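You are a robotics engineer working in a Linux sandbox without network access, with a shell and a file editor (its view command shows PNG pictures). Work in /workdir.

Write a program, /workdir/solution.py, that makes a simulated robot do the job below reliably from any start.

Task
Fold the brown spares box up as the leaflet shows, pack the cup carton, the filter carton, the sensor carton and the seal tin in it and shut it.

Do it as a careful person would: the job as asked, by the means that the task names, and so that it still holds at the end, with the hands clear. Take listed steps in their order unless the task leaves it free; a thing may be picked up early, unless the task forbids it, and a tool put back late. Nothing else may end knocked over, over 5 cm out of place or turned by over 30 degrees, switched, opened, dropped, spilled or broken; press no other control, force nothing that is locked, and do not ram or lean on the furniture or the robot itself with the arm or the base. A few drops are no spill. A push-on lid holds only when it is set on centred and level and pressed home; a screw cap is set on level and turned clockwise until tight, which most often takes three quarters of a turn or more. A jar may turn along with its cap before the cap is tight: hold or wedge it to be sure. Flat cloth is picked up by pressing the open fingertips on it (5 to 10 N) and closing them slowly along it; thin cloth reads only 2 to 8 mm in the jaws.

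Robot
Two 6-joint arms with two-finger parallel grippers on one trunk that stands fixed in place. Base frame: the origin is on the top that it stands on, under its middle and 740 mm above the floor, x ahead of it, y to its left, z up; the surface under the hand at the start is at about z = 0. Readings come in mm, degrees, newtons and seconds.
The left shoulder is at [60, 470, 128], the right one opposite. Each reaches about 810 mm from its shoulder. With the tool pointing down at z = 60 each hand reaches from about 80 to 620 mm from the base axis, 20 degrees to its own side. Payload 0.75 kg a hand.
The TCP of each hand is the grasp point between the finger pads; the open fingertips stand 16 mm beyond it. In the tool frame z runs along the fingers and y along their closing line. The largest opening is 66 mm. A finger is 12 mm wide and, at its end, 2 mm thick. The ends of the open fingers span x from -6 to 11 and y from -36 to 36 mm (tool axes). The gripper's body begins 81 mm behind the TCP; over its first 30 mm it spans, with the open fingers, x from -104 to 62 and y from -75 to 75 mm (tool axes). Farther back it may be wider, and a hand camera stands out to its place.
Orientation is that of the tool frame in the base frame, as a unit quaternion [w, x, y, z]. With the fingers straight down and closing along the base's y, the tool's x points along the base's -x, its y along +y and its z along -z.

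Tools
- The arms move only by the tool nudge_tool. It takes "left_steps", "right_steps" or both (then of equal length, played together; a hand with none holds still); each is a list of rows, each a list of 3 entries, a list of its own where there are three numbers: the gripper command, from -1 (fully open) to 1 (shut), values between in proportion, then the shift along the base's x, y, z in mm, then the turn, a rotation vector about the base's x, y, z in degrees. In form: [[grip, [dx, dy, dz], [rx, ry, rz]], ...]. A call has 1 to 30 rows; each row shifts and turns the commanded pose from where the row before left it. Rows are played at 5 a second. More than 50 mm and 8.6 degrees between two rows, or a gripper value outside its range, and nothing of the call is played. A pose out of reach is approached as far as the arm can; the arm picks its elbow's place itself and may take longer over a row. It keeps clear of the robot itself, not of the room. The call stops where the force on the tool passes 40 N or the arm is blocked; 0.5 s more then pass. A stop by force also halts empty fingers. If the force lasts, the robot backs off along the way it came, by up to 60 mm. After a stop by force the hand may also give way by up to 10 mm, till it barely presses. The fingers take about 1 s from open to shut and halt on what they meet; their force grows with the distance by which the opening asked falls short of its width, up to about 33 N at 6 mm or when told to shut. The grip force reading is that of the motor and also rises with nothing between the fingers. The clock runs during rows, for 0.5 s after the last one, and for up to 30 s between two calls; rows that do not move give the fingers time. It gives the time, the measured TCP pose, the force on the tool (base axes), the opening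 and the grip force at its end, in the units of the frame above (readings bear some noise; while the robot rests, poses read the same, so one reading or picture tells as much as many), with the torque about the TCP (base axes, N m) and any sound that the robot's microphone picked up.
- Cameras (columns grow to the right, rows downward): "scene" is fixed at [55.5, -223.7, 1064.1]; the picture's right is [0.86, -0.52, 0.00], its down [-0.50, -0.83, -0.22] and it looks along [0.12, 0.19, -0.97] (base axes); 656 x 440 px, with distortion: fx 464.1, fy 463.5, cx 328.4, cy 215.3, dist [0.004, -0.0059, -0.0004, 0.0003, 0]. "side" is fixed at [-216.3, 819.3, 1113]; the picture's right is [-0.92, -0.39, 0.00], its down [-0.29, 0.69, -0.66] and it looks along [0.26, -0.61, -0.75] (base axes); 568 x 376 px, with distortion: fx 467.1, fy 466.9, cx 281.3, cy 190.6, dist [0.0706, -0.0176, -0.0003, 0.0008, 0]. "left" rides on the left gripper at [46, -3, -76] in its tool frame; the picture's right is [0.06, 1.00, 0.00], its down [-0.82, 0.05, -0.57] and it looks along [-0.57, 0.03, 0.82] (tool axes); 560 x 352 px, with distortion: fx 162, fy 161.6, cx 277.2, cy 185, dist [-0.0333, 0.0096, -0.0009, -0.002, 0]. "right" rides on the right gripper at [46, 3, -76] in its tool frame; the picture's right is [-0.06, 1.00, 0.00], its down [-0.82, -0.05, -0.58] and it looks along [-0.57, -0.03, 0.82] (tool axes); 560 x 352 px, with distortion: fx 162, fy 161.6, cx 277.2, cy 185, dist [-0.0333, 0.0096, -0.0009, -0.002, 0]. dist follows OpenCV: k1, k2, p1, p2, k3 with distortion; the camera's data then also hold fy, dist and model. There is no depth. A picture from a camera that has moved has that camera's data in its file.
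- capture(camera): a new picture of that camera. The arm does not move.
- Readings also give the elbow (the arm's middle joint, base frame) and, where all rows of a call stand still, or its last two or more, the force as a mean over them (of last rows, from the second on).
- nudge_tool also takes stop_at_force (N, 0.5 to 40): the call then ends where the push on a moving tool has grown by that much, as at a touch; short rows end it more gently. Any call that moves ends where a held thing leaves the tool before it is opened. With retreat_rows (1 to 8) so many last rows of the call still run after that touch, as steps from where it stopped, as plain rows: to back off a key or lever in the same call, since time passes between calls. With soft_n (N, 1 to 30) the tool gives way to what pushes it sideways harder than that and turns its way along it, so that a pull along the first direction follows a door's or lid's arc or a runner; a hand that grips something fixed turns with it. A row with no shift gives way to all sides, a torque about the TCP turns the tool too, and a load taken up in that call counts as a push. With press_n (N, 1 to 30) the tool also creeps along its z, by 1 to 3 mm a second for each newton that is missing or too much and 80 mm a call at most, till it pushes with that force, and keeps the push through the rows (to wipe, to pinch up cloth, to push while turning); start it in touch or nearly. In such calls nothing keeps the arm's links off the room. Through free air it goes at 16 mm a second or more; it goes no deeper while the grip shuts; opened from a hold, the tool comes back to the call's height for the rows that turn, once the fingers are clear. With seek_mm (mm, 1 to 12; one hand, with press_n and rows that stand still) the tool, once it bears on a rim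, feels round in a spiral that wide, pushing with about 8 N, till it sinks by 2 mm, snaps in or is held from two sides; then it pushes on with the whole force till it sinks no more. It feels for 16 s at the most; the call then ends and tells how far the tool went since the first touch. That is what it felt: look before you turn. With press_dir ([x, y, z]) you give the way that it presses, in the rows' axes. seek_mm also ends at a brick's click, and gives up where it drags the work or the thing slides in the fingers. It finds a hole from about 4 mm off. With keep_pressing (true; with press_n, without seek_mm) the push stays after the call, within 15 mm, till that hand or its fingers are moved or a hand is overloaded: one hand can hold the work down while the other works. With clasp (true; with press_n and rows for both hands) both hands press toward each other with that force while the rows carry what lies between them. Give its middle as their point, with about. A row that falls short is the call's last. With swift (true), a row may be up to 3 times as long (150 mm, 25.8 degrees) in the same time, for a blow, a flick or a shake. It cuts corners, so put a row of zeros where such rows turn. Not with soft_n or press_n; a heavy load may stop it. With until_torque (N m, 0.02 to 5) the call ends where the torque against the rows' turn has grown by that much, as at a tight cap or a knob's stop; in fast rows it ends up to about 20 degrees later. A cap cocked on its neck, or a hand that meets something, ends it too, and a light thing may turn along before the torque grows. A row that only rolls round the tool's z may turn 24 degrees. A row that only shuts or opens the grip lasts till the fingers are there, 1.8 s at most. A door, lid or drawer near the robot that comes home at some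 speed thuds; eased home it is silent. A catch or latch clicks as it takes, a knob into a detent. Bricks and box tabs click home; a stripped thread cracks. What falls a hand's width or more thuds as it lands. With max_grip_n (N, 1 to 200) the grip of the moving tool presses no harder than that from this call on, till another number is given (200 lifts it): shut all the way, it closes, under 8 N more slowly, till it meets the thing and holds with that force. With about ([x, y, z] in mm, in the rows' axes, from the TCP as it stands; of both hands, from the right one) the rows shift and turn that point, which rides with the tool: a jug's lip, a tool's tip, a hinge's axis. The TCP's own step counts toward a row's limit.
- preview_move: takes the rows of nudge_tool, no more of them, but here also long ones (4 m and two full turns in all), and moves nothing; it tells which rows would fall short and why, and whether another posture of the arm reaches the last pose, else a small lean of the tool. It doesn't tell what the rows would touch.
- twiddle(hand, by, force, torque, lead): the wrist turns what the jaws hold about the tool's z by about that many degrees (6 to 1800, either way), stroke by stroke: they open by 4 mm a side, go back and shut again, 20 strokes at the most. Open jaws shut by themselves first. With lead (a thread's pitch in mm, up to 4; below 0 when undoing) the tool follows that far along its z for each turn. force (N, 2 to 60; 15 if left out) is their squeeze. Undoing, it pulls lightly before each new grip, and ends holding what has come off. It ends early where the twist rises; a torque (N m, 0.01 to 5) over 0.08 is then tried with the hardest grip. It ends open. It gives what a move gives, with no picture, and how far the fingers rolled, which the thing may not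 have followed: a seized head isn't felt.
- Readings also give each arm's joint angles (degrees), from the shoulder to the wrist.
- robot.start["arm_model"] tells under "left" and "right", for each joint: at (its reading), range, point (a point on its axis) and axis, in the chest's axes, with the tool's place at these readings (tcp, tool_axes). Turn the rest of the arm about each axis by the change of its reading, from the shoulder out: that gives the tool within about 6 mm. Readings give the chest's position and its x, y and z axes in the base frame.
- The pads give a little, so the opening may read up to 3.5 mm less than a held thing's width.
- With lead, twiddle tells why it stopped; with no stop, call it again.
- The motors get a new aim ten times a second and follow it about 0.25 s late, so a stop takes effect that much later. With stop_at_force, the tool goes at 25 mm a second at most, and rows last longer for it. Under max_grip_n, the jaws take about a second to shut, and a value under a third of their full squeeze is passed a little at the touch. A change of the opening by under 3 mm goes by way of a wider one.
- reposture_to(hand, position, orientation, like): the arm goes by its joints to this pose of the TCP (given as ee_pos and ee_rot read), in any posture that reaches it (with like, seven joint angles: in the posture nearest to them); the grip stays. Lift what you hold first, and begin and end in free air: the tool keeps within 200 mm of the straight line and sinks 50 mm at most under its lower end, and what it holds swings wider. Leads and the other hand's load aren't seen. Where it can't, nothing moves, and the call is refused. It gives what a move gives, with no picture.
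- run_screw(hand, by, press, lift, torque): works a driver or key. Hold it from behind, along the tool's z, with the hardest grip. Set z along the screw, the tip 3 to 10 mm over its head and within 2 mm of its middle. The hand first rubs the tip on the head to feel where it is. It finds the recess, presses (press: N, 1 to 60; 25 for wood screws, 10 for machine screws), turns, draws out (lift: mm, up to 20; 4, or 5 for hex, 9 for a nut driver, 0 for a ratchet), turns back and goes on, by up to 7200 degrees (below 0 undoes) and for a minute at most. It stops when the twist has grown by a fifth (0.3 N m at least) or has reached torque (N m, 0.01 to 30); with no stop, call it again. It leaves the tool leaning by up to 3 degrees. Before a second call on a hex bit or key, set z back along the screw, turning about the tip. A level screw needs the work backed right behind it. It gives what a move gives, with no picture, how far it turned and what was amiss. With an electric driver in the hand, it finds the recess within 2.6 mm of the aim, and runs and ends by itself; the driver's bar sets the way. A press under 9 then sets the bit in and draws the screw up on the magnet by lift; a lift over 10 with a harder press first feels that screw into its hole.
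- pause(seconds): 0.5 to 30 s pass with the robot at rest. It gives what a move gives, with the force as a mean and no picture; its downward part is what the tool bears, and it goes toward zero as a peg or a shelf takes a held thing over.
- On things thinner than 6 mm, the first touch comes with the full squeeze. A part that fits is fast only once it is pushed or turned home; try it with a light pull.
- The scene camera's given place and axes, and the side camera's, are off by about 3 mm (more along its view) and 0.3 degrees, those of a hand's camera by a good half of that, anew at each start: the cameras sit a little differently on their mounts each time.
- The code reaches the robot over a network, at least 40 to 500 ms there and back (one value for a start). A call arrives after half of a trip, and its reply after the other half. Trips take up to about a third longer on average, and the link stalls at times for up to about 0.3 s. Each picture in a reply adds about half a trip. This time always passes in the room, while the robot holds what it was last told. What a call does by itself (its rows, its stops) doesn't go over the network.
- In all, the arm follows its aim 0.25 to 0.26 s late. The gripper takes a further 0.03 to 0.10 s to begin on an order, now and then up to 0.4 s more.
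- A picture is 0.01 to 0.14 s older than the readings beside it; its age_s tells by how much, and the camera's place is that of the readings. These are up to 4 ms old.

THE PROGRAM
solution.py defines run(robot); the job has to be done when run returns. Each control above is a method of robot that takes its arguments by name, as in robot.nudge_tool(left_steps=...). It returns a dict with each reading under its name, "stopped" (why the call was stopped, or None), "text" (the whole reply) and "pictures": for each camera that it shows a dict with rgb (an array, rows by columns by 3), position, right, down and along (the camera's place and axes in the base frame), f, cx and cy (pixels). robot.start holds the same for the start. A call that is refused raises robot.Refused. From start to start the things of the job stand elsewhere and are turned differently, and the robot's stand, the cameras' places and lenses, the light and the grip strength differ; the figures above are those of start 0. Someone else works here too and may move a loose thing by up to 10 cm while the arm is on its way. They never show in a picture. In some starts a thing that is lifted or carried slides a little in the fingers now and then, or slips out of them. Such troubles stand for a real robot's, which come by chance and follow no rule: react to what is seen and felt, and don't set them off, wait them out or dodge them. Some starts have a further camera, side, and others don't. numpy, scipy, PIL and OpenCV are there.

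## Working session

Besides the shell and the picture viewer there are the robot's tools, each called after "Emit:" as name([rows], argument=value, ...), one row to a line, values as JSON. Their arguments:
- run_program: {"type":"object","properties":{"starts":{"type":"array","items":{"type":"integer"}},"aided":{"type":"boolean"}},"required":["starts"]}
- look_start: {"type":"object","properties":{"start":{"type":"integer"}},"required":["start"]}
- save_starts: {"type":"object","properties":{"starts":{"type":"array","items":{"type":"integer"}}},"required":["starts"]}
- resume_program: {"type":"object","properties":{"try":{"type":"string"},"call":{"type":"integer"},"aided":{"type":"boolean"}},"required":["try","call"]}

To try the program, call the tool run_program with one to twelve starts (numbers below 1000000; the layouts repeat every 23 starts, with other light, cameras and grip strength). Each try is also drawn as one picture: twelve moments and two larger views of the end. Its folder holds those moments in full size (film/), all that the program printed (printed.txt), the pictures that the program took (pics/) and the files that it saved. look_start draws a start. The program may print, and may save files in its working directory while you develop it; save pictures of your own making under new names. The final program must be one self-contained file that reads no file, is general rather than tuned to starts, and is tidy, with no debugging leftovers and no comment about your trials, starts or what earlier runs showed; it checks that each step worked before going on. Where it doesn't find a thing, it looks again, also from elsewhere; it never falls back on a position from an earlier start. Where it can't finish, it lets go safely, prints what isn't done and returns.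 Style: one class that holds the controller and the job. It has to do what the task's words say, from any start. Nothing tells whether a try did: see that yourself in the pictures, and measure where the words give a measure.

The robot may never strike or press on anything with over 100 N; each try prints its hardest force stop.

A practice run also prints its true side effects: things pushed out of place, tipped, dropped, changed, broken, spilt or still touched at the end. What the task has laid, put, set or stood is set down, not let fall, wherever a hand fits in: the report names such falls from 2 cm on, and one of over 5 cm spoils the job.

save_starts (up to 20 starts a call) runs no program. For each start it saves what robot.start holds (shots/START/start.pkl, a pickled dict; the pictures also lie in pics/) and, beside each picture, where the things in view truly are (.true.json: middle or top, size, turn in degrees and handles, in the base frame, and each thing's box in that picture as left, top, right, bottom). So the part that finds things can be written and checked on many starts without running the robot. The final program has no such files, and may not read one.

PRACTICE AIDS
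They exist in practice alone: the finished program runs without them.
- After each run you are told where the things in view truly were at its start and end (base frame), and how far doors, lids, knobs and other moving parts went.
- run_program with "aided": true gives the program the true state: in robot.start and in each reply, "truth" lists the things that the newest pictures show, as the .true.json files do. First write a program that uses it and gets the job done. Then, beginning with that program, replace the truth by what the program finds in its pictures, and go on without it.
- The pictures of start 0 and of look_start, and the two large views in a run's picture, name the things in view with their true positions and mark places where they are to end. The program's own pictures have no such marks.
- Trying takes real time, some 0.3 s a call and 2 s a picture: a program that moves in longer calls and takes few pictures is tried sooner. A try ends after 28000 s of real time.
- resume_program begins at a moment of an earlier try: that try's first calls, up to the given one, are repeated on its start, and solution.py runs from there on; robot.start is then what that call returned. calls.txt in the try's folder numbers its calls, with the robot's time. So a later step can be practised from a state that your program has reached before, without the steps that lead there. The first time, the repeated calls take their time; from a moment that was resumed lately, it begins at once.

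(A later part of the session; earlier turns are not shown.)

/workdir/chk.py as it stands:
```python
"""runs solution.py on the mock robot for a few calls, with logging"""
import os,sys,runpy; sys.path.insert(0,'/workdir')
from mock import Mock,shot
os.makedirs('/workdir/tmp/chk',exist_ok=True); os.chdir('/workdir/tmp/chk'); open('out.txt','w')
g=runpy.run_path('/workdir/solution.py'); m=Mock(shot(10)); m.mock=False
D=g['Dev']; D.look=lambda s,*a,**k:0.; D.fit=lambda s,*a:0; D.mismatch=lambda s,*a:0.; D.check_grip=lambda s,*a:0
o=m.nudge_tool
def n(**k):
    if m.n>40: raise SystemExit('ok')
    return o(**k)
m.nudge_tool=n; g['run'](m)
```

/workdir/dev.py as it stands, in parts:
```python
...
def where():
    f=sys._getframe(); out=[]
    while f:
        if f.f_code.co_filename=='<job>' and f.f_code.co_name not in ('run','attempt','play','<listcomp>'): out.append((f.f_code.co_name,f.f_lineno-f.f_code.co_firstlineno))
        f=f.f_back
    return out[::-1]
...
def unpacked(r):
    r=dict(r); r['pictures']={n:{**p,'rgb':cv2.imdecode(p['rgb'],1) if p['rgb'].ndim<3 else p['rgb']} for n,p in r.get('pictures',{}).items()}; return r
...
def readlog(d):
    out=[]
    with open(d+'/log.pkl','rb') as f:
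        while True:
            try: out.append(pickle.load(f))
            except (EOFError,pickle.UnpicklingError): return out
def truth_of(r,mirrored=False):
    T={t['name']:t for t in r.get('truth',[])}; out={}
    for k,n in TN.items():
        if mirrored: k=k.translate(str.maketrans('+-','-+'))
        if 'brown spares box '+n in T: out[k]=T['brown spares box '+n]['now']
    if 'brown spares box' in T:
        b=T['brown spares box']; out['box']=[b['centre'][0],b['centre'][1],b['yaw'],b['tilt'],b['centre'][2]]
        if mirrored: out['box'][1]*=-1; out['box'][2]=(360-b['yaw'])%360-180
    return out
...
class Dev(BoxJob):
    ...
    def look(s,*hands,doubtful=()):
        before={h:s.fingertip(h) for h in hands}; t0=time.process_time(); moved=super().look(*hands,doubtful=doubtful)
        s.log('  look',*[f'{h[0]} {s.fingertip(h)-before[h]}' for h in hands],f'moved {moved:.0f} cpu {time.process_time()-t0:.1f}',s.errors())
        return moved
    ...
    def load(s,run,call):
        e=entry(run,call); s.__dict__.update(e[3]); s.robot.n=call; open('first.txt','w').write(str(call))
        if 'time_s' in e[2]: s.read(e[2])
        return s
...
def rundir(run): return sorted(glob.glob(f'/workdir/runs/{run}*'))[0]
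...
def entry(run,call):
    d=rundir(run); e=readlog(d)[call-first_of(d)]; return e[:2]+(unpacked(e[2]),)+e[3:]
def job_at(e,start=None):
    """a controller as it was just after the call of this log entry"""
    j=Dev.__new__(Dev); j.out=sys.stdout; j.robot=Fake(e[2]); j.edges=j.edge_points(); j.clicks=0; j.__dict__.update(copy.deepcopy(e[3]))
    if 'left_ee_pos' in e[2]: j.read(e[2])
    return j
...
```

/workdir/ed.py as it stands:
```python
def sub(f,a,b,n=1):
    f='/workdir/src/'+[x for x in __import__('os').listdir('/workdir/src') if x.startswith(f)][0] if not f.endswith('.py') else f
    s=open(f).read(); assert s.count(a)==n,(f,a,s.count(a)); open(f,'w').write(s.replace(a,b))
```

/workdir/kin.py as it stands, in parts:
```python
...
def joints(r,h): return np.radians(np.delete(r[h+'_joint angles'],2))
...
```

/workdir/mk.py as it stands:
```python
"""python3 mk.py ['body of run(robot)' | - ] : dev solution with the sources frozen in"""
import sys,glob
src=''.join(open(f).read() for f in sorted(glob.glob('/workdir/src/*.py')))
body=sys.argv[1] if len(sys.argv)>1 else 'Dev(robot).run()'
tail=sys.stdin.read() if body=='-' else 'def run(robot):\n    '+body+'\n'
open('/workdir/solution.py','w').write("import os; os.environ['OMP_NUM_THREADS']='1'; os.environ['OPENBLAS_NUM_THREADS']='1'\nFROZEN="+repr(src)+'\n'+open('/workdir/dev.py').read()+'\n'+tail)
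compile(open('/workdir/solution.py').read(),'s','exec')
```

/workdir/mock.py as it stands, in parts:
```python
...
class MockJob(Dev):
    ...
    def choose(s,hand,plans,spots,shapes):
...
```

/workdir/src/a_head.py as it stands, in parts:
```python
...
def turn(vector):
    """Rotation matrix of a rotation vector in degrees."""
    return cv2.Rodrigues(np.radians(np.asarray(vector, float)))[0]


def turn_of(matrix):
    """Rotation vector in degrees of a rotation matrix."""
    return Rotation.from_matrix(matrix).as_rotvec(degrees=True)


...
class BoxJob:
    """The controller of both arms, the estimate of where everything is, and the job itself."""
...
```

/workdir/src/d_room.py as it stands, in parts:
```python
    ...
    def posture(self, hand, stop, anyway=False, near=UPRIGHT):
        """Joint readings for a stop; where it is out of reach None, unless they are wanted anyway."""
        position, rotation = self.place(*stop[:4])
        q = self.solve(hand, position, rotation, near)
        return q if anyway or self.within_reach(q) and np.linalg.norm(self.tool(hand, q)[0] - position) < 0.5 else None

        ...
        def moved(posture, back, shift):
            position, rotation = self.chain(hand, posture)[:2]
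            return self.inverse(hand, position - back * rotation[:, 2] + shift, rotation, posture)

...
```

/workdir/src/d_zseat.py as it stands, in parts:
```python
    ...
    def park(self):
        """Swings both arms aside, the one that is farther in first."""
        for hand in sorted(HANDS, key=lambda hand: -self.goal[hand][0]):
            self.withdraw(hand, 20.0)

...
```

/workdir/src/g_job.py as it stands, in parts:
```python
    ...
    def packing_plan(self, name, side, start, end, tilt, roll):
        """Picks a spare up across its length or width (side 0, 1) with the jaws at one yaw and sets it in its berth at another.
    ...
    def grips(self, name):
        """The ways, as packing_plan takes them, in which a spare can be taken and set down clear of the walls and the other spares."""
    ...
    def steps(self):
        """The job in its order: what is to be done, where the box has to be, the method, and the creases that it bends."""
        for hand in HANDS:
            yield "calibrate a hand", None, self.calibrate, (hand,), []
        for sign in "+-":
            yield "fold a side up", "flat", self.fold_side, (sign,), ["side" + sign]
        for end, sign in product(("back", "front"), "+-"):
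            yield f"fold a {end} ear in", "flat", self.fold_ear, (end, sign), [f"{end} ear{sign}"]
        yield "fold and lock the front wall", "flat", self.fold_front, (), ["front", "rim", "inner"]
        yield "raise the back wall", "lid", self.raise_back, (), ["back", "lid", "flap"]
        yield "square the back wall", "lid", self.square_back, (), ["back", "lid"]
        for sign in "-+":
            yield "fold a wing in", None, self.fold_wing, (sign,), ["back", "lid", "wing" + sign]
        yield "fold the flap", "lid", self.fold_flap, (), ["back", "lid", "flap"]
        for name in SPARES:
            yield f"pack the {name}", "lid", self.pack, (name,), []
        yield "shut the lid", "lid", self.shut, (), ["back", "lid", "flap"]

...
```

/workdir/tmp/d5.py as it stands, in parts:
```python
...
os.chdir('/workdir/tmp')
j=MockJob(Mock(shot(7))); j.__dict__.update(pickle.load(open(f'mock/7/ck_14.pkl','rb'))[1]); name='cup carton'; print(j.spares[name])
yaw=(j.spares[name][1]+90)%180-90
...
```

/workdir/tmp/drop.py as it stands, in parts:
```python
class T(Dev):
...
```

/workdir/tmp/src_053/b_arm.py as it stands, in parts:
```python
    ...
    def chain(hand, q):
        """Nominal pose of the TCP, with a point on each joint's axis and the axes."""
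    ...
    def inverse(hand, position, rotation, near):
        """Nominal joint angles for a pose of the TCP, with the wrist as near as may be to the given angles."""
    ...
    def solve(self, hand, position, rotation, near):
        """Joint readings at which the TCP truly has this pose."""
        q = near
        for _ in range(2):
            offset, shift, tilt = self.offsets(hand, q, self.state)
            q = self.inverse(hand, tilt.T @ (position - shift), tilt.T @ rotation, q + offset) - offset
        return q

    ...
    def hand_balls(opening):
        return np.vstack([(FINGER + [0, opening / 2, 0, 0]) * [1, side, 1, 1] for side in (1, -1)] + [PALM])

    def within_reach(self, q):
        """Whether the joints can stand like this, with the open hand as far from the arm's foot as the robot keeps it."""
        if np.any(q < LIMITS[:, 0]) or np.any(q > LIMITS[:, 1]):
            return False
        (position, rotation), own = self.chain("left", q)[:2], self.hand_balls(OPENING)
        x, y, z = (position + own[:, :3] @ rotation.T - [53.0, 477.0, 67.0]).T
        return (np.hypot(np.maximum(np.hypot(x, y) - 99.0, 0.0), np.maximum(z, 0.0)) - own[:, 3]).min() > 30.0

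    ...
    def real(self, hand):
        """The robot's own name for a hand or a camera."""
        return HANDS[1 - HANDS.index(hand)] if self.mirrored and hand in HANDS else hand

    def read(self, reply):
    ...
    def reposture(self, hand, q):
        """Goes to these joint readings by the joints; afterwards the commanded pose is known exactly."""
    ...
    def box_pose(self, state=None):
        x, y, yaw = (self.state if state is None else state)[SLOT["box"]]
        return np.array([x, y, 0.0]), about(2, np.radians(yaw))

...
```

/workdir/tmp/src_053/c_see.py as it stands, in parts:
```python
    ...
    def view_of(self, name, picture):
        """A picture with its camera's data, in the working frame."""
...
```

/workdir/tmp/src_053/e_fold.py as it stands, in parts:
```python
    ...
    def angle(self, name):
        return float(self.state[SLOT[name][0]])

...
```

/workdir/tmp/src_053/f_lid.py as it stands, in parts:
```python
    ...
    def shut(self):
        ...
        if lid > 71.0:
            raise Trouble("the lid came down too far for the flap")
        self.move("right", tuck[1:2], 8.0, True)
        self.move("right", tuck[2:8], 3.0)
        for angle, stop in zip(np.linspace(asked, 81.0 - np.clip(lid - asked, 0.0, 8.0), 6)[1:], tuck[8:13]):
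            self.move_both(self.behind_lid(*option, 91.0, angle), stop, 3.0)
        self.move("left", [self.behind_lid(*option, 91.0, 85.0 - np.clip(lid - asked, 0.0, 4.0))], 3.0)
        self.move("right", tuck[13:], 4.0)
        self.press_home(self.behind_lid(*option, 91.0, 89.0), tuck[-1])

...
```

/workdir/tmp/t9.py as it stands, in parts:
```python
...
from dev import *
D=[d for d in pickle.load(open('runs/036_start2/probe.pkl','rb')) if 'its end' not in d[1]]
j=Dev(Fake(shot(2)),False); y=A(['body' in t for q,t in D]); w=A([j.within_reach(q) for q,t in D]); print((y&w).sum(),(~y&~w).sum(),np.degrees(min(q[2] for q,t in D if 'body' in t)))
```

```bash
cd /workdir && cat > tmp/mklooks.py <<'EOF'
from dev import *
out=open('tmp/looks.pkl','wb'); count=0
for run in sorted(glob.glob('runs/054_*')+glob.glob('runs/048_*')+glob.glob('runs/050_start137')):
    L=readlog(run); known={}; cur=[]
    for i,e in enumerate(L):
        if not e[3]: continue
        known.update(truth_of(e[2],e[3]['mirrored'])); names=[n for n,l in e[4]]
        if 'look' in names:
            if e[0]=='capture': cur.append(e)
            nxt=[n for n,l in L[i+1][4]] if i+1<len(L) else []
            if 'look' not in nxt or (L[i+1][0]=='capture' and L[i+1][1]['camera']=='scene'):
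                step=e[3]['index']; parent=names[names.index('look')-1]
                if step>=9 and not (parent=='carry' and count%2):
                    d={'fold_wing':['wing'+'-+'[step==12]],'fold_flap':['flap'],'raise_back':['back','lid','flap'],'square_back':['back','lid'],'press_home':['lid','flap']}.get(parent,[])
                    if parent=='attempt': d={9:['back','lid','flap'],10:['back','lid'],11:['back','lid','wing-'],12:['back','lid','wing+'],13:['back','lid','flap'],18:['back','lid','flap']}.get(step,[])
                    pickle.dump((run[5:8]+run[-4:],i,step,parent,d,dict(known),cur),out); count+=1
                cur=[]
print(count)
EOF
cat > tmp/looks.py <<'EOF'
from dev import *
tag=sys.argv[1]; part=int(sys.argv[2]); f=open('tmp/looks.pkl','rb'); R=[]; k=0
while True:
    try: run,i,step,parent,d,T,cur=pickle.load(f)
    except EOFError: break
    k+=1
    if k%2!=part: continue
    views={}
    for e in cur:
        e=e[:2]+(unpacked(e[2]),)+e[3:]; j=job_at(e); n=e[1]['camera']; views[j.real(n)]=j.view_of(j.real(n),e[2]['pictures'][n])
    j.capture=lambda n:views[n]; j.log=lambda *a:None; j.fixed=[n for n in j.fixed if n in views]; t0=time.process_time()
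    j.spares={}
    BoxJob.look(j,*[h for h in HANDS if h in views],doubtful=d)
    E=lambda n:j.angle(n)-T.get(n,np.nan)
    R.append((run,i,step,parent,*(j.state[SLOT['box']]-T['box'][:3]),E('back'),E('back')+E('lid'),E('flap'),E('wing-'),E('wing+'),time.process_time()-t0))
pickle.dump(R,open(f'tmp/looks_{tag}_{part}.pkl','wb'))
EOF
cat > tmp/lookcmp.py <<'EOF'
import pickle,sys,numpy as np
np.set_printoptions(precision=1,suppress=True,linewidth=200)
D={t:sorted(sum([pickle.load(open(f'/workdir/tmp/looks_{t}_{p}.pkl','rb')) for p in (0,1)],[])) for t in sys.argv[1:]}
A={}
for t,R in D.items():
    a=np.array([r[4:] for r in R],float)
    for run in {r[0] for r in R}:
        m=np.array([r[0]==run for r in R]); a[m,:3]-=np.median(a[m,:3],0)
    A[t]=a; print(t,len(a),'rms',np.sqrt(np.nanmean(a**2,0)),'n>5',(np.abs(a)>5).sum(0),'n>9',(np.abs(a)>9).sum(0))
if len(D)>1:
    a,b=list(A.values())[-2:]; R=list(D.values())[-1]; bad=lambda x:np.nan_to_num(np.abs(x[:,[0,1,3,4]])).max(1)
    for k in np.argsort(bad(a)-bad(b))[:6]: print('worse',R[k][:4],a[k,:6],b[k,:6])
    for k in np.argsort(-bad(b))[:8]: print('left',R[k][:4],a[k,:6],b[k,:6])
EOF
python3 tmp/mklooks.py; ls -la tmp/looks.pkl | awk '{print $5}'; export OMP_NUM_THREADS=1 OPENBLAS_NUM_THREADS=1; time (python3 tmp/looks.py old 0 & python3 tmp/looks.py old 1; wait); python3 tmp/lookcmp.py old
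```

```text
781
995992222
old 781 rms [ 1.5 10.6  9.2  3.2  5.5  4.4  3.8  1.5  0.3] n>5 [  5   9   2  87  27 145 100   1   0] n>9 [ 2  7  2 10  9 46 23  0  0]
real	2m0.331s
user	3m35.390s
sys	0m1.862s
```

```bash
cd /workdir && df -h . | tail -1; cat > tmp/e.py <<'EOF'
from ed import sub
sub('c_see','''        """Fits the estimate to new pictures; the doubtful creases may stand at any angle. Gives how far the box has moved."""''',
'''        """Fits the estimate to new pictures and gives how far the box has moved.
        The doubtful creases may stand at any angle, and so may those of the open lid, which sags at a touch."""''')
sub('c_see','''        self.fit(views)
        trials =''','''        self.fit(views)
        doubtful = sorted({*doubtful, *["back", "lid"] * (10.0 < self.angle("back") < 60.0)})
        trials =''')
EOF
python3 -c "import sys; sys.path.insert(0,'.'); exec(open('tmp/e.py').read())"; export OMP_NUM_THREADS=1 OPENBLAS_NUM_THREADS=1; (python3 tmp/looks.py a 0 & python3 tmp/looks.py a 1; wait); python3 tmp/lookcmp.py old a | cut -c1-170
```

```text
/dev/vda        252G   15G   67G  18% /
old 781 rms [ 1.5 10.6  9.2  3.2  5.5  4.4  3.8  1.5  0.3] n>5 [  5   9   2  87  27 145 100   1   0] n>9 [ 2  7  2 10  9 46 23  0  0]
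a 781 rms [ 1.4 10.2  9.2  4.   6.8  4.4  3.6  1.5  0.6] n>5 [  3   8   2  85  26 146  98   1   0] n>9 [ 2  5  2 13  5 45 22  0  0]
worse ('050t137', 486, 15, 'carry') [ 1.  -0.3  0.  -1.   0.1  2. ] [  0.9  -0.4   0.1 -35.7   0.4   2. ]
worse ('054t147', 536, 16, 'carry') [ 0.3 -0.1 -0.3 -0.8  0.2  4. ] [  0.5  -0.   -0.4 -31.7  -1.1   4.1]
worse ('048t128', 327, 12, 'approach') [-0.6  0.5 -0.   0.5 -2.1  7.7] [ -0.8   1.3   0.2 -32.7  -2.7   7.7]
worse ('048t114', 302, 11, 'approach') [-1.7 -1.6 -0.9  0.4 -4.2  4.8] [-1.3  1.  -0.2 24.7 -9.5  5. ]
worse ('048t127', 478, 18, 'approach') [ 0.1 -0.5 -0.4  2.4 -0.9 -0.7] [  0.2  -0.6  -0.6 -22.6  -1.6  -0.4]
worse ('048t128', 430, 15, 'pack') [ 0.5 -2.1  0.9  1.3 -4.5  1.9] [  0.7  -1.6   0.9 -23.9  -6.7   1.8]
left ('050t137', 674, 18, 'capture') [ 25.9 194.4 180.8  15.7  40.7   8.1] [ 22.9 195.1 180.9  19.7 128.3   7.4]
left ('050t137', 683, 18, 'capture') [ 23.3 194.8 180.7  22.6 130.    6.4] [ 23.3 194.8 180.6  22.6 130.    6.4]
left ('054t144', 340, 12, 'approach') [ 8.9 51.7 -0.2 11.3 13.4  7. ] [ 8.9 51.7 -0.2 11.3 13.4  7. ]
left ('050t137', 665, 18, 'approach') [ 9.  71.1  0.7 16.  34.2  8.2] [ 3.5 42.7  0.  -0.4 17.2  8.1]
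left ('050t137', 486, 15, 'carry') [ 1.  -0.3  0.  -1.   0.1  2. ] [  0.9  -0.4   0.1 -35.7   0.4   2. ]
left ('048t128', 327, 12, 'approach') [-0.6  0.5 -0.   0.5 -2.1  7.7] [ -0.8   1.3   0.2 -32.7  -2.7   7.7]
left ('054t147', 536, 16, 'carry') [ 0.3 -0.1 -0.3 -0.8  0.2  4. ] [  0.5  -0.   -0.4 -31.7  -1.1   4.1]
left ('048t129', 398, 14, 'pack') [-0.5  0.9  0.8  8.1 -0.1  2.1] [ -0.4   1.1   0.4 -26.3  -0.5   2.2]
```

```bash
cd /workdir && cat > tmp/e.py <<'EOF'
from ed import sub
sub('c_see','''        doubtful = sorted({*doubtful, *["back", "lid"] * (10.0 < self.angle("back") < 60.0)})
''','''        doubtful = sorted({*doubtful, *["back"] * (10.0 < self.angle("back") < 60.0)})
''')
sub('c_see','''and so may those of the open lid, which sags at a touch''','''and so may the half raised back wall, which sags at a touch''')
EOF
python3 -c "import sys; sys.path.insert(0,'.'); exec(open('tmp/e.py').read())"; export OMP_NUM_THREADS=1 OPENBLAS_NUM_THREADS=1; sed -i "s/R=list(D.values())\[-1\]; bad=lambda x:np.nan_to_num(np.abs(x\[:,\[0,1,3,4\]\])).max(1)/R=list(D.values())[-1]; skip=np.array([r[0]=='050t137' and r[1]>650 for r in R]); bad=lambda x:np.nan_to_num(np.abs(x[:,[0,1,3,4]])).max(1)*~skip/" tmp/lookcmp.py; (python3 tmp/looks.py b 0 & python3 tmp/looks.py b 1; wait); python3 tmp/lookcmp.py old b | cut -c1-170
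```

```text
old 781 rms [ 1.5 10.6  9.2  3.2  5.5  4.4  3.8  1.5  0.3] n>5 [  5   9   2  87  27 145 100   1   0] n>9 [ 2  7  2 10  9 46 23  0  0]
b 781 rms [ 1.5 10.2  9.1  2.9  5.1  4.4  3.6  1.5  0.4] n>5 [  3   8   2  80  24 145  98   1   0] n>9 [ 2  5  2  4  3 47 22  0  0]
worse ('054t144', 340, 12, 'approach') [ 8.9 51.7 -0.2 11.3 13.4  7. ] [ 8.9 51.7 -0.2 11.3 13.4  7. ]
worse ('054t144', 351, 12, 'capture') [ 2.5 17.7 -0.1  9.4  4.2  7.1] [ 2.5 17.7 -0.1  9.4  4.2  7.1]
worse ('050t137', 413, 14, 'bring_box') [-0.2 -1.2 -0.4 -0.2 -0.4  2. ] [-0.2 -1.2 -0.4 -0.2 -0.4  2. ]
worse ('050t137', 589, 17, 'carry') [-0.7 -2.3 -0.4  1.9 -1.3  1.9] [-0.7 -2.3 -0.4  1.9 -1.3  1.9]
worse ('054t145', 475, 16, 'capture') [-0.   1.1  0.1  6.5 -1.3  3.1] [-0.   1.1  0.1  6.5 -1.3  3.1]
worse ('054t145', 639, 17, 'capture') [-0.1  0.3 -0.   6.6 -1.6  2.5] [-0.1  0.3 -0.   6.6 -1.6  2.5]
left ('054t144', 340, 12, 'approach') [ 8.9 51.7 -0.2 11.3 13.4  7. ] [ 8.9 51.7 -0.2 11.3 13.4  7. ]
left ('054t144', 351, 12, 'capture') [ 2.5 17.7 -0.1  9.4  4.2  7.1] [ 2.5 17.7 -0.1  9.4  4.2  7.1]
left ('050t137', 615, 18, 'approach') [-0.2  0.3 -0.2  8.9 -0.9  2. ] [-0.2  0.3 -0.2  8.9 -0.9  2. ]
left ('054t150', 299, 11, 'approach') [ 0.  -1.1 -0.5 -4.3 -8.7  2. ] [ 0.  -1.1 -0.5 -4.3 -8.7  2. ]
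left ('048t124', 544, 18, 'press_home') [-0.1  0.4  0.1 -0.5  8.4 -2. ] [-0.1  0.4  0.1 -0.5  8.4 -2. ]
left ('048t129', 398, 14, 'pack') [-0.5  0.9  0.8  8.1 -0.1  2.1] [-0.5  0.9  0.8  8.1 -0.1  2.1]
left ('048t129', 464, 18, 'approach') [-1.1  0.1 -0.2  8.1 -0.3  2.1] [-1.1  0.1 -0.2  8.1 -0.3  2.1]
left ('048t129', 416, 15, 'pack') [ 0.4  0.7  0.3  8.1 -0.1  2.1] [ 0.4  0.7  0.3  8.1 -0.1  2.1]
```

```bash
cd /workdir && rm tmp/looks.pkl; cat > tmp/b.py <<'EOF'
from dev import *
j=job_at(entry('054_start144',470)); j.tries=0
name='filter carton'; size=j.spares[name].size; yaw=(15-j.state[SLOT['box']][2]+90)%180-90
def foot(q):
    (p,R),own=j.chain('left',q)[:2],j.hand_balls(OPENING); x,y,z=(p+own[:,:3]@R.T-[53,477,67]).T
    d=np.hypot(np.maximum(np.hypot(x,y)-99,0),np.maximum(z,0))-own[:,3]; return round(d.min()),int(d.argmin())
for side in (1,0):
  for start in (0,-180):
    for tilt in (0,15,-15,28,-28):
        s=j.packing_plan(name,side,yaw+start+90-90*side,0,tilt,0)[2]; q=j.posture('right',s,True)
        print(side,start,tilt,np.degrees(q).round().astype(int),foot(q),j.within_reach(q))
print(j.state[SLOT['right']][:9])
EOF
python3 tmp/b.py; grep -h "choose right" runs/04[0-8]_start{6,121}/out.txt 2>/dev/null | grep "float" | cut -c1-100 | head
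```

```text
1 0 0 [  81  -26  158   -4   51 -112] (-16, 8) False
1 0 15 [  65  -18  154   10   58 -137] (-10, 8) False
1 0 -15 [103 -27 161 -24  51 -77] (-19, 8) False
1 0 28 [  56   -8  149   16   66 -150] (-3, 8) False
1 0 -28 [122 -21 162 -38  56 -48] (-19, 8) False
1 -180 0 [ 79 -25 158  -4  51  66] (-12, 3) False
1 -180 15 [100 -28 161 -24  51 101] (-15, 3) False
1 -180 -15 [ 63 -17 153   9  58  42] (-5, 3) False
1 -180 28 [119 -23 162 -38  57 129] (-16, 3) False
1 -180 -28 [ 55  -7 149  15  65  29] (2, 3) False
0 0 0 [ 80 -26 159  -4  52 157] (2, 3) False
0 0 15 [ 87 -14 150 -10  62 167] (17, 3) False
0 0 -15 [ 66 -38 167  10  45 133] (-12, 3) False
0 0 28 [ 90  -3 144 -12  71 172] (25, 1) False
0 0 -28 [ 42 -44 173  32  47  94] (-20, 3) False
0 -180 0 [ 81 -25 158  -4  51 -22] (9, 8) False
0 -180 15 [ 68 -37 166  10  44 -45] (-5, 8) False
0 -180 -15 [ 87 -12 149  -9  61 -12] (24, 8) False
0 -180 28 [ 46 -44 172  32  46 -81] (-14, 8) False
0 -180 -28 [ 91  -1 143 -12  70  -8] (26, 5) False
[-0.7 -0.3 -0.9  3.6 -2.3 -2.3 -2.  -1.8 -0.7]
[398] choose right 16.0 (1, np.float64(20.44366861609967), 0, 15) None
[419] choose right 20.0 (0, np.float64(-76.86826400681485), -258, -38) None
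[438] choose right 20.0 (1, np.float64(14.283295654034816), 0, 0) None
```

```bash
cd /workdir && cat > tmp/probe.py <<'EOF'
def run(robot):
    j=Dev(robot,False); j.log=lambda *a:None; rng=np.random.default_rng(1); out=[]
    for h in HANDS: j.reposture(h,j.joints[h]-np.radians([0,2,0,0,0,0]))
    j.state[SLOT['box']]=[200,100,0]; j.park()
    for roll0 in (0,90,-90,170):
        R0=turn([0,0,80])@turn([0,20,0])@turn([0,0,roll0])@turn([180,0,0]); q0=j.inverse('right',np.array([100.,-240.,140.]),R0,UPRIGHT)
        j.reposture('right',q0); p0,R0=j.chain('right',j.order['right'])[:2]; n=0
        while n<110:
            b=rng.uniform(50,110); d=rng.uniform(115,185); tilt=rng.uniform(0,55); sw=rng.uniform(-50,50); op=rng.choice([66,54])
            R=turn([0,0,b+sw])@turn([0,tilt,0])@turn([0,0,roll0+rng.uniform(-8,8)])@turn([180,0,0])
            tip=np.array([60+d*np.cos(np.radians(b)),-470+d*np.sin(np.radians(b)),rng.uniform(8,25)]); p=tip-R@TIP
            q=j.inverse('right',p,R,q0)
            if np.any(q<LIMITS[:,0]) or np.any(q>LIMITS[:,1]): continue
            (pp,RR),own=j.chain('left',q)[:2],j.hand_balls(OPENING); x,y,z=(pp+own[:,:3]@RR.T-[53,477,67]).T
            g=np.hypot(np.maximum(np.hypot(x,y)-99,0),np.maximum(z,0))-own[:,3]
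            if not -8<g.min()<36: continue
            n+=1
            r=robot.preview_move(right_steps=[[float(1-2*op/66),(p-p0).tolist(),turn_of(R@R0.T).tolist()]])
            out.append((q,p,R,op,g,r['text']))
    pickle.dump(out,open('probe.pkl','wb'))
EOF
python3 mk.py - < tmp/probe.py && python3 chk.py; cat > tmp/b.py <<'EOF'
from dev import *
R=[]
for n in range(23):
    for f in glob.glob(f'shots/{n}/**/*scene*.true.json',recursive=True)[:1]:
        import json; T=json.load(open(f)); T=T if isinstance(T,list) else T.get('things',T)
        R.append((min(round(np.hypot(t['centre'][0]-53,abs(t['centre'][1])-477)) for t in T if t['name'] in SPARES),n))
print(sorted(R))
EOF
python3 tmp/b.py
```

```text
[(149, 4), (150, 6), (160, 7), (167, 0), (168, 11), (180, 2), (184, 5), (184, 19), (186, 1), (190, 12), (199, 3), (212, 16), (217, 14), (218, 18), (225, 20), (227, 17), (228, 9), (230, 8), (233, 13), (233, 22), (237, 21), (243, 15), (258, 10)]Traceback (most recent call last):
  File "/workdir/chk.py", line 11, in <module>
    m.nudge_tool=n; g['run'](m)
                    ~~~~~~~~^^^
  File "/workdir/solution.py", line 159, in run
    r=robot.preview_move(right_steps=[[float(1-2*op/66),(p-p0).tolist(),turn_of(R@R0.T).tolist()]])
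      ^^^^^^^^^^^^^^^^^^
AttributeError: 'Mock' object has no attribute 'preview_move'
```

Emit:
run_program(starts=[6], aided=true)

```text
start 6: the program crashed; ended at 5 s after 5 calls; force stops 0; side effects: none; picture: runs/055_start6/film.png
truly, at the start (base frame, mm): brown spares box middle [151.0, 105.0, 2.0], turned 0.0 degrees; cup carton middle [161.0, -297.0, 15.0], turned -155.0 degrees; brown spares box inside top [151.0, 107.0, 3.0], turned 0.0 degrees; filter carton middle [80.0, -329.0, 14.0], turned -164.0 degrees; sensor carton middle [130.0, -218.0, 14.0], turned -162.0 degrees; seal tin middle [48.0, -248.0, 14.0], turned -159.0 degrees; brown spares box right lid wing middle [261.0, 294.0, 2.0], turned to 0.0 degrees (shut 90.0, open 0.0); brown spares box lid flap middle [151.0, 377.0, 2.0], turned to 0.0 degrees (shut 90.0, open 0.0); leaflet middle [473.0, 155.0, 133.0], turned -84.0 degrees; brown spares box right back ear middle [272.0, 200.0, 2.0], turned to 0.0 degrees (shut 90.0, open 0.0); brown spares box lid middle [151.0, 291.0, 2.0], turned to 0.0 degrees (shut 90.0, open 0.0); spares tray middle [105.0, -272.0, 6.0], turned -159.0 degrees; brown spares box back wall middle [151.0, 201.0, 2.0], turned to -0.0 degrees (shut 90.0, open 0.0); brown spares box right side middle [272.0, 105.0, 2.0], turned to 0.0 degrees (shut 90.0, open 0.0); brown spares box inner wall middle [151.0, -45.0, 2.0], turned to 0.0 degrees (shut 90.0, open 0.0); brown spares box left lid wing middle [41.0, 294.0, 2.0], turned to 0.0 degrees (shut 90.0, open 0.0)
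truly, at the end (base frame, mm): brown spares box middle [151.0, 105.0, 2.0], turned 0.0 degrees; cup carton middle [161.0, -297.0, 15.0], turned -155.0 degrees; brown spares box inside top [151.0, 107.0, 3.0], turned 0.0 degrees; filter carton middle [80.0, -329.0, 14.0], turned -164.0 degrees; sensor carton middle [130.0, -218.0, 14.0], turned -162.0 degrees; seal tin middle [48.0, -248.0, 14.0], turned -159.0 degrees; leaflet middle [473.0, 155.0, 133.0], turned -84.0 degrees; brown spares box right lid wing middle [261.0, 294.0, 2.0], turned to 0.0 degrees (shut 90.0, open 0.0); brown spares box right back ear middle [272.0, 200.0, 2.0], turned to 0.0 degrees (shut 90.0, open 0.0); brown spares box lid flap middle [151.0, 377.0, 2.0], turned to 0.0 degrees (shut 90.0, open 0.0); brown spares box lid middle [151.0, 291.0, 2.0], turned to 0.0 degrees (shut 90.0, open 0.0); brown spares box right side middle [272.0, 105.0, 2.0], turned to 0.0 degrees (shut 90.0, open 0.0); brown spares box back wall middle [151.0, 201.0, 2.0], turned to -0.0 degrees (shut 90.0, open 0.0); spares tray middle [105.0, -272.0, 6.0], turned -159.0 degrees
truly, parts that move: brown spares box right lid wing turns from 90 (shut) to 0 (open) degrees: 0 at the start, 0 to 0 on the way, 0 at the end; brown spares box lid flap turns from 90 (shut) to 0 (open) degrees: 0 at the start, 0 to 0 on the way, 0 at the end; brown spares box right back ear turns from 90 (shut) to 0 (open) degrees: 0 at the start, 0 to 0 on the way, 0 at the end; brown spares box lid turns from 90 (shut) to 0 (open) degrees: 0 at the start, 0 to 0 on the way, 0 at the end; brown spares box back wall turns from 90 (shut) to 0 (open) degrees: -0 at the start, -0 to -0 on the way, -0 at the end; brown spares box right side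 turns from 90 (shut) to 0 (open) degrees: 0 at the start, 0 to 0 on the way, 0 at the end; brown spares box inner wall turns from 90 (shut) to 0 (open) degrees: 0 at the start, 0 to 0 on the way, 0 at the end; brown spares box left lid wing turns from 90 (shut) to 0 (open) degrees: 0 at the start, 0 to 0 on the way, 0 at the end
Traceback (most recent call last):
  File "solution.py", line 148, in run
    j.reposture('right',q0); p0,R0=j.chain('right',j.order['right'])[:2]; n=0
    ~~~~~~~~~~~^^^^^^^^^^^^
Refused: it found no way there; nothing moved
```

```bash
cd /workdir && sed -i "s/for roll0 in (0,90,-90,170):/for roll0 in (0,90,-90,155):/; s/j.reposture('right',q0); p0/j.travel('right',q0); j.reposture('right',q0); p0/; s/np.array(\[100.,-240.,140.\])/np.array([100.,-220.,150.])/; s/    pickle.dump(out/        pickle.dump(out/" tmp/probe.py && python3 mk.py - < tmp/probe.py && echo made
```

```text
made
```

Emit:
run_program(starts=[6], aided=true)

```text
start 6: the program crashed; ended at 15 s after 6 calls; force stops 0; side effects: none; picture: runs/056_start6/film.png
truly, at the start (base frame, mm): brown spares box middle [151.0, 105.0, 2.0], turned 0.0 degrees; cup carton middle [161.0, -297.0, 15.0], turned -155.0 degrees; brown spares box inside top [151.0, 107.0, 3.0], turned 0.0 degrees; filter carton middle [80.0, -329.0, 14.0], turned -164.0 degrees; sensor carton middle [130.0, -218.0, 14.0], turned -162.0 degrees; seal tin middle [48.0, -248.0, 14.0], turned -159.0 degrees; brown spares box right lid wing middle [261.0, 294.0, 2.0], turned to 0.0 degrees (shut 90.0, open 0.0); brown spares box lid flap middle [151.0, 377.0, 2.0], turned to 0.0 degrees (shut 90.0, open 0.0); leaflet middle [473.0, 155.0, 133.0], turned -84.0 degrees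; brown spares box right back ear middle [272.0, 200.0, 2.0], turned to 0.0 degrees (shut 90.0, open 0.0); brown spares box lid middle [151.0, 291.0, 2.0], turned to 0.0 degrees (shut 90.0, open 0.0); spares tray middle [105.0, -272.0, 6.0], turned -159.0 degrees; brown spares box back wall middle [151.0, 201.0, 2.0], turned to -0.0 degrees (shut 90.0, open 0.0); brown spares box right side middle [272.0, 105.0, 2.0], turned to 0.0 degrees (shut 90.0, open 0.0); brown spares box inner wall middle [151.0, -45.0, 2.0], turned to 0.0 degrees (shut 90.0, open 0.0); brown spares box left lid wing middle [41.0, 294.0, 2.0], turned to 0.0 degrees (shut 90.0, open 0.0)
truly, at the end (base frame, mm): brown spares box middle [151.0, 105.0, 2.0], turned 0.0 degrees; cup carton middle [161.0, -297.0, 15.0], turned -155.0 degrees; brown spares box inside top [151.0, 107.0, 3.0], turned 0.0 degrees; filter carton middle [80.0, -329.0, 14.0], turned -164.0 degrees; sensor carton middle [130.0, -218.0, 14.0], turned -162.0 degrees; seal tin middle [48.0, -248.0, 14.0], turned -159.0 degrees; spares tray middle [105.0, -272.0, 6.0], turned -159.0 degrees; brown spares box inner wall middle [151.0, -45.0, 2.0], turned to 0.0 degrees (shut 90.0, open 0.0); brown spares box wall top middle [151.0, -18.0, 2.0], turned to -0.0 degrees (shut 90.0, open 0.0); brown spares box front wall middle [151.0, 9.0, 2.0], turned to -0.0 degrees (shut 90.0, open 0.0); leaflet middle [473.0, 155.0, 133.0], turned -84.0 degrees; brown spares box right front ear middle [272.0, 7.0, 2.0], turned to -0.0 degrees (shut 90.0, open 0.0); brown spares box right lid wing middle [261.0, 294.0, 2.0], turned to 0.0 degrees (shut 90.0, open 0.0); brown spares box right back ear middle [272.0, 200.0, 2.0], turned to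 0.0 degrees (shut 90.0, open 0.0); brown spares box left side middle [30.0, 105.0, 2.0], turned to 0.0 degrees (shut 90.0, open 0.0); brown spares box lid flap middle [151.0, 377.0, 2.0], turned to 0.0 degrees (shut 90.0, open 0.0)
truly, parts that move: brown spares box right lid wing turns from 90 (shut) to 0 (open) degrees: 0 at the start, 0 to 0 on the way, 0 at the end; brown spares box lid flap turns from 90 (shut) to 0 (open) degrees: 0 at the start, 0 to 0 on the way, 0 at the end; brown spares box right back ear turns from 90 (shut) to 0 (open) degrees: 0 at the start, 0 to 0 on the way, 0 at the end; brown spares box lid turns from 90 (shut) to 0 (open) degrees: 0 at the start, 0 to 0 on the way, 0 at the end; brown spares box back wall turns from 90 (shut) to 0 (open) degrees: -0 at the start, -0 to -0 on the way, -0 at the end; brown spares box right side turns from 90 (shut) to 0 (open) degrees: 0 at the start, 0 to 0 on the way, 0 at the end; brown spares box inner wall turns from 90 (shut) to 0 (open) degrees: 0 at the start, 0 to 0 on the way, 0 at the end; brown spares box left lid wing turns from 90 (shut) to 0 (open) degrees: 0 at the start, 0 to 0 on the way, 0 at the end
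Traceback (most recent call last):
  File "solution.py", line 148, in run
    j.travel('right',q0); j.reposture('right',q0); p0,R0=j.chain('right',j.order['right'])[:2]; n=0
    ~~~~~~~~^^^^^^^^^^^^
job.Trouble: a pose was out of reach
```

```bash
cd /workdir && cat > tmp/b.py <<'EOF'
from dev import *
import re,collections
P=pickle.load(open(rundir('056')+'/probe.pkl','rb')); print(len(P))
c=collections.Counter(re.sub(r'[-0-9.]+','#',p[5])[:260] for p in P)
for t,n in c.most_common(5): print(n,t)
EOF
python3 tmp/b.py
```

```text
Traceback (most recent call last):
  File "/workdir/tmp/b.py", line 3, in <module>
    P=pickle.load(open(rundir('056')+'/probe.pkl','rb')); print(len(P))
                  ~~~~^^^^^^^^^^^^^^^^^^^^^^^^^^^^^^^^^
FileNotFoundError: [Errno 2] No such file or directory: '/workdir/runs/056_start6/probe.pkl'
```

```bash
cd /workdir && sed -i "s/R0=turn(\[0,0,80\])@turn(\[0,20,0\])/R0=turn([0,0,80])@turn([0,5,0])/; s/np.array(\[100.,-220.,150.\])/np.array([100.,-225.,110.])/; s/(0,90,-90,155)/(0,90,-90,140)/" tmp/probe.py && cat > tmp/b.py <<'EOF'
from dev import *
j=job_at(entry('054_start144',470))
for roll0 in (0,90,-90,140):
    R0=turn([0,0,80])@turn([0,5,0])@turn([0,0,roll0])@turn([180,0,0]); q0=j.inverse('right',np.array([100.,-225.,110.]),R0,UPRIGHT); print(np.degrees(q0).round(),j.within_reach(q0))
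EOF
python3 tmp/b.py
```

```text
[  81.  -13.  127.    0.   70. -179.] False
[ 81. -13. 127.   0.  70.  91.] True
[ 81. -13. 127.   0.  70. -89.] True
[ 81. -13. 127.   0.  70.  41.] True
```

```bash
cd /workdir && sed -i "s/(0,90,-90,140)/(180,90,-90,35)/" tmp/probe.py && python3 mk.py - < tmp/probe.py && echo made
```

```text
made
```

Emit:
run_program(starts=[20])

```text
start 20: the program ran to its end; ended at 142 s after 453 calls; force stops 0; side effects: none; picture: runs/057_start20/film.png
truly, at the start (base frame, mm): brown spares box middle [135.0, 146.0, 2.0], turned -3.0 degrees; cup carton middle [259.0, -284.0, 15.0], turned -176.0 degrees; brown spares box inside top [135.0, 148.0, 3.0], turned -3.0 degrees; filter carton middle [172.0, -286.0, 14.0], turned 175.0 degrees; sensor carton middle [258.0, -199.0, 14.0], turned 177.0 degrees; seal tin middle [171.0, -199.0, 14.0], turned -180.0 degrees; brown spares box right front ear middle [250.0, 43.0, 2.0], turned to -0.0 degrees (shut 90.0, open 0.0); brown spares box right side middle [255.0, 141.0, 2.0], turned to 0.0 degrees (shut 90.0, open 0.0); brown spares box inner wall middle [128.0, -3.0, 2.0], turned to 0.0 degrees (shut 90.0, open 0.0); brown spares box wall top middle [129.0, 23.0, 2.0], turned to -0.0 degrees (shut 90.0, open 0.0); brown spares box front wall middle [130.0, 51.0, 2.0], turned to -0.0 degrees (shut 90.0, open 0.0); leaflet middle [494.0, 149.0, 133.0], turned -99.0 degrees; spares tray middle [216.0, -241.0, 6.0], turned -180.0 degrees; brown spares box right back ear middle [260.0, 236.0, 2.0], turned to 0.0 degrees (shut 90.0, open 0.0); brown spares box left front ear middle [10.0, 55.0, 2.0], turned to -0.0 degrees (shut 90.0, open 0.0); brown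 spares box back wall middle [139.0, 242.0, 2.0], turned to -0.0 degrees (shut 90.0, open 0.0)
truly, at the end (base frame, mm): brown spares box middle [135.0, 146.0, 2.0], turned -3.0 degrees; cup carton middle [259.0, -284.0, 15.0], turned -176.0 degrees; brown spares box inside top [135.0, 148.0, 3.0], turned -3.0 degrees; filter carton middle [172.0, -286.0, 14.0], turned 175.0 degrees; sensor carton middle [258.0, -199.0, 14.0], turned 177.0 degrees; seal tin middle [171.0, -199.0, 14.0], turned -180.0 degrees; spares tray middle [216.0, -241.0, 6.0], turned -180.0 degrees; brown spares box inner wall middle [128.0, -3.0, 2.0], turned to 0.0 degrees (shut 90.0, open 0.0); brown spares box wall top middle [129.0, 23.0, 2.0], turned to -0.0 degrees (shut 90.0, open 0.0); brown spares box front wall middle [130.0, 51.0, 2.0], turned to -0.0 degrees (shut 90.0, open 0.0); brown spares box left front ear middle [10.0, 55.0, 2.0], turned to -0.0 degrees (shut 90.0, open 0.0); leaflet middle [494.0, 149.0, 133.0], turned -99.0 degrees; brown spares box right front ear middle [250.0, 43.0, 2.0], turned to -0.0 degrees (shut 90.0, open 0.0); brown spares box right lid wing middle [254.0, 330.0, 2.0], turned to 0.0 degrees (shut 90.0, open 0.0); brown spares box right back ear middle [260.0, 236.0, 2.0], turned to 0.0 degrees (shut 90.0, open 0.0); brown spares box lid middle [144.0, 332.0, 2.0], turned to 0.0 degrees (shut 90.0, open 0.0)
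truly, parts that move: brown spares box right front ear turns from 90 (shut) to 0 (open) degrees: -0 at the start, -0 to -0 on the way, -0 at the end; brown spares box right side turns from 90 (shut) to 0 (open) degrees: 0 at the start, 0 to 0 on the way, 0 at the end; brown spares box inner wall turns from 90 (shut) to 0 (open) degrees: 0 at the start, 0 to 0 on the way, 0 at the end; brown spares box wall top turns from 90 (shut) to 0 (open) degrees: -0 at the start, -0 to -0 on the way, -0 at the end; brown spares box front wall turns from 90 (shut) to 0 (open) degrees: -0 at the start, -0 to -0 on the way, -0 at the end; brown spares box right back ear turns from 90 (shut) to 0 (open) degrees: 0 at the start, 0 to 0 on the way, 0 at the end; brown spares box left front ear turns from 90 (shut) to 0 (open) degrees: -0 at the start, -0 to -0 on the way, -0 at the end; brown spares box back wall turns from 90 (shut) to 0 (open) degrees: -0 at the start, -0 to -0 on the way, -0 at the end
```

```bash
cd /workdir && cat > tmp/b.py <<'EOF'
from dev import *
import re,collections
P=pickle.load(open(rundir('057')+'/probe.pkl','rb')); print(len(P))
c=collections.Counter(re.sub(r'[-0-9.]+','#',p[5])[:260] for p in P)
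for t,n in c.most_common(5): print(n,t)
EOF
python3 tmp/b.py
```

```text
440
218 every row is in reach
113 right hand would fall short: row # (row #: the arm would meet the robot's body; short by # mm and # degrees; no clear posture reaches the last pose from here; it does with the tool turned by [#, #, #] degrees about the base axes)
109 right hand would fall short: row # (row #: the arm would meet the robot's body; short by # mm and # degrees; no clear posture reaches the last pose from here)
```

```bash
cd /workdir && cat > tmp/b.py <<'EOF'
from dev import *
P=pickle.load(open(rundir('057')+'/probe.pkl','rb')); j=job_at(entry('054_start144',470))
ok=np.array(['every row' in p[5] for p in P]); op=np.array([p[3] for p in P])
g=np.array([p[4] for p in P]); n=len(FINGER)
F=np.minimum(g[:,:n],g[:,n:2*n]); M=np.c_[F,g[:,2*n:2*n+8].min(1),g[:,2*n+8:].min(1)]
for k in range(M.shape[1]):
    m=M.argmin(1)==k
    if m.any(): print(k,m.sum(),'ok min',np.sort(M[m&ok,k])[:4].round(),'bad max',np.sort(M[m&~ok,k])[-5:].round())
for o in (66,54):
    m=op==o; print(o,[(t,int((m&~ok&(g.min(1)>t)).sum()),int((m&ok&(g.min(1)<=t)).sum())) for t in (8,12,16,20,24,28,30)])
# search per-ball margins
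from scipy.optimize import differential_evolution
def cost(t): 
    pred=(M>t).all(1); return 6*(pred&~ok).sum()+(~pred&ok).sum()+1e-3*np.sum(t)
r=differential_evolution(cost,[(0,40)]*7,seed=0,maxiter=200); t=r.x; pred=(M>t).all(1); print(t.round(),(pred&~ok).sum(),(~pred&ok).sum())
EOF
python3 tmp/b.py
```

```text
0 157 ok min [10. 12. 15. 16.] bad max [19. 20. 21. 21. 23.]
1 40 ok min [17. 19. 19. 20.] bad max [16. 16. 17. 19. 21.]
2 60 ok min [11. 15. 16. 19.] bad max [15. 17. 18. 20. 22.]
3 181 ok min [ 7.  8. 11. 13.] bad max [23. 24. 25. 26. 31.]
6 2 ok min [27. 35.] bad max []
66 [(8, 49, 1), (12, 36, 3), (16, 21, 6), (20, 7, 14), (24, 2, 31), (28, 0, 50), (30, 0, 57)]
54 [(8, 55, 0), (12, 37, 2), (16, 16, 5), (20, 7, 17), (24, 2, 35), (28, 1, 58), (30, 1, 76)]
[ 1. 24.  3.  4. 34.  1.  4.] 2 49
```

```bash
cd /workdir && cat > tmp/reach.py <<'EOF'
from dev import *
import json
cal=[]
for run in sorted(glob.glob('runs/054_*')+glob.glob('runs/048_*')+glob.glob('runs/047_*')):
    if os.path.exists(run+'/ck_14.pkl'): cal.append(pickle.load(open(run+'/ck_14.pkl','rb'))[1]['state'][SLOT['right']])
j=job_at(entry('054_start144',470)); j.tries=0; j.log=lambda *a:None; j.leaflet=None
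R=turn([0,0,80])@turn([0,20,0])@turn([180,0,0]); inward=[]
for c in cal:
    j.state[SLOT['right']]=c; q=j.solve('right',np.array([80.,-330,25]),R,UPRIGHT); p=j.chain('right',q)[0]; inward.append(np.hypot(27,147)-np.hypot(p[0]-53,p[1]+477))
order=np.argsort(inward)[::-1]; print(len(cal),np.round(np.sort(inward)[[0,len(cal)//2,-3,-2,-1]]))
for n in (4,6,7,0,11):
    f=glob.glob(f'shots/{n}/**/*scene*.true.json',recursive=True)[0]; T=json.load(open(f)); T=T if isinstance(T,list) else T.get('things',T); m=-1 if n in(2,5,7,15,19) else 1
    res=[]
    for k,extra in ((order[0],0),(order[0],6),(order[0],12)):
        j.state[SLOT['right']]=cal[k]
        j.spares={t['name']:Spare(np.array([t['centre'][0],m*t['centre'][1]-extra]),m*t['yaw']*(t['name']!='seal tin'),SPARES[t['name']]) for t in T if t['name'] in SPARES}
        name=min(j.spares,key=lambda s:np.hypot(*(j.spares[s].middle-[53,-477])))
        for s in list(SPARES)[:list(SPARES).index(name)]: j.spares[s]=Spare((j.box_pose()[0]+j.box_pose()[1]@[*BERTHS[s],0])[:2],3.,SPARES[s])
        G_=j.grips(name)
        try: g=j.choose('right',{g:j.packing_plan(name,*g) for g in G_},(),())[0]; res.append((len(G_),g[0],g[3]))
        except Trouble: res.append((len(G_),'none'))
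    print(n,name,res)
EOF
python3 tmp/reach.py; cat > tmp/e.py <<'EOF'
from ed import sub
sub('b_arm','''        return (np.hypot(np.maximum(np.hypot(x, y) - 99.0, 0.0), np.maximum(z, 0.0)) - own[:, 3]).min() > 30.0''','''        gaps = np.hypot(np.maximum(np.hypot(x, y) - 99.0, 0.0), np.maximum(z, 0.0)) - own[:, 3]
        return bool((gaps > np.where(own[:, 2] > -30.0, 23.0, 30.0)).all())''')
sub('g_job','''            point -= (0.27 * share * roll if roll else 4.0 * np.tan(np.radians(tilt))) * yaw[:, 0] + back * rotation[:, 2]
''','''            point -= (ahead + 0.27 * share * roll) * yaw[:, 0] + back * rotation[:, 2]
''')
sub('g_job','''        hang = deep *''','''        ahead = np.sign(tilt) * np.interp(abs(tilt), [0.0, 38.0, 42.0], [0.0, 3.0, -7.0]) * (not roll)
        hang = deep *''')
sub('g_job','''(15, -15, 28, -28, 38, -38))]''','''(15, -15, 28, -28, 38, -38, 42, -42))]''')
EOF
python3 -c "import sys; sys.path.insert(0,'.'); exec(open('tmp/e.py').read())"; python3 tmp/reach.py
```

```text
34 [-8.  0.  7.  9. 11.]
4 seal tin [(0, 'none'), (0, 'none'), (0, 'none')]
6 filter carton [(0, 'none'), (0, 'none'), (0, 'none')]
7 cup carton [(13, 0, -28), (0, 'none'), (0, 'none')]
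0 cup carton [(11, 1, -28), (11, 1, -28), (11, 1, -28)]
11 cup carton [(20, 1, -28), (11, 1, -28), (0, 'none')]
34 [-8.  0.  7.  9. 11.]
4 seal tin [(16, 1, -15), (11, 1, -15), (11, 1, -15)]
6 filter carton [(8, 0, -28), (2, 0, -42), (2, 0, -42)]
7 cup carton [(13, 0, -28), (6, 0, -28), (2, 0, -42)]
0 cup carton [(11, 1, -28), (11, 1, -28), (11, 1, -28)]
11 cup carton [(20, 1, -28), (11, 1, -28), (6, 1, 38)]
```

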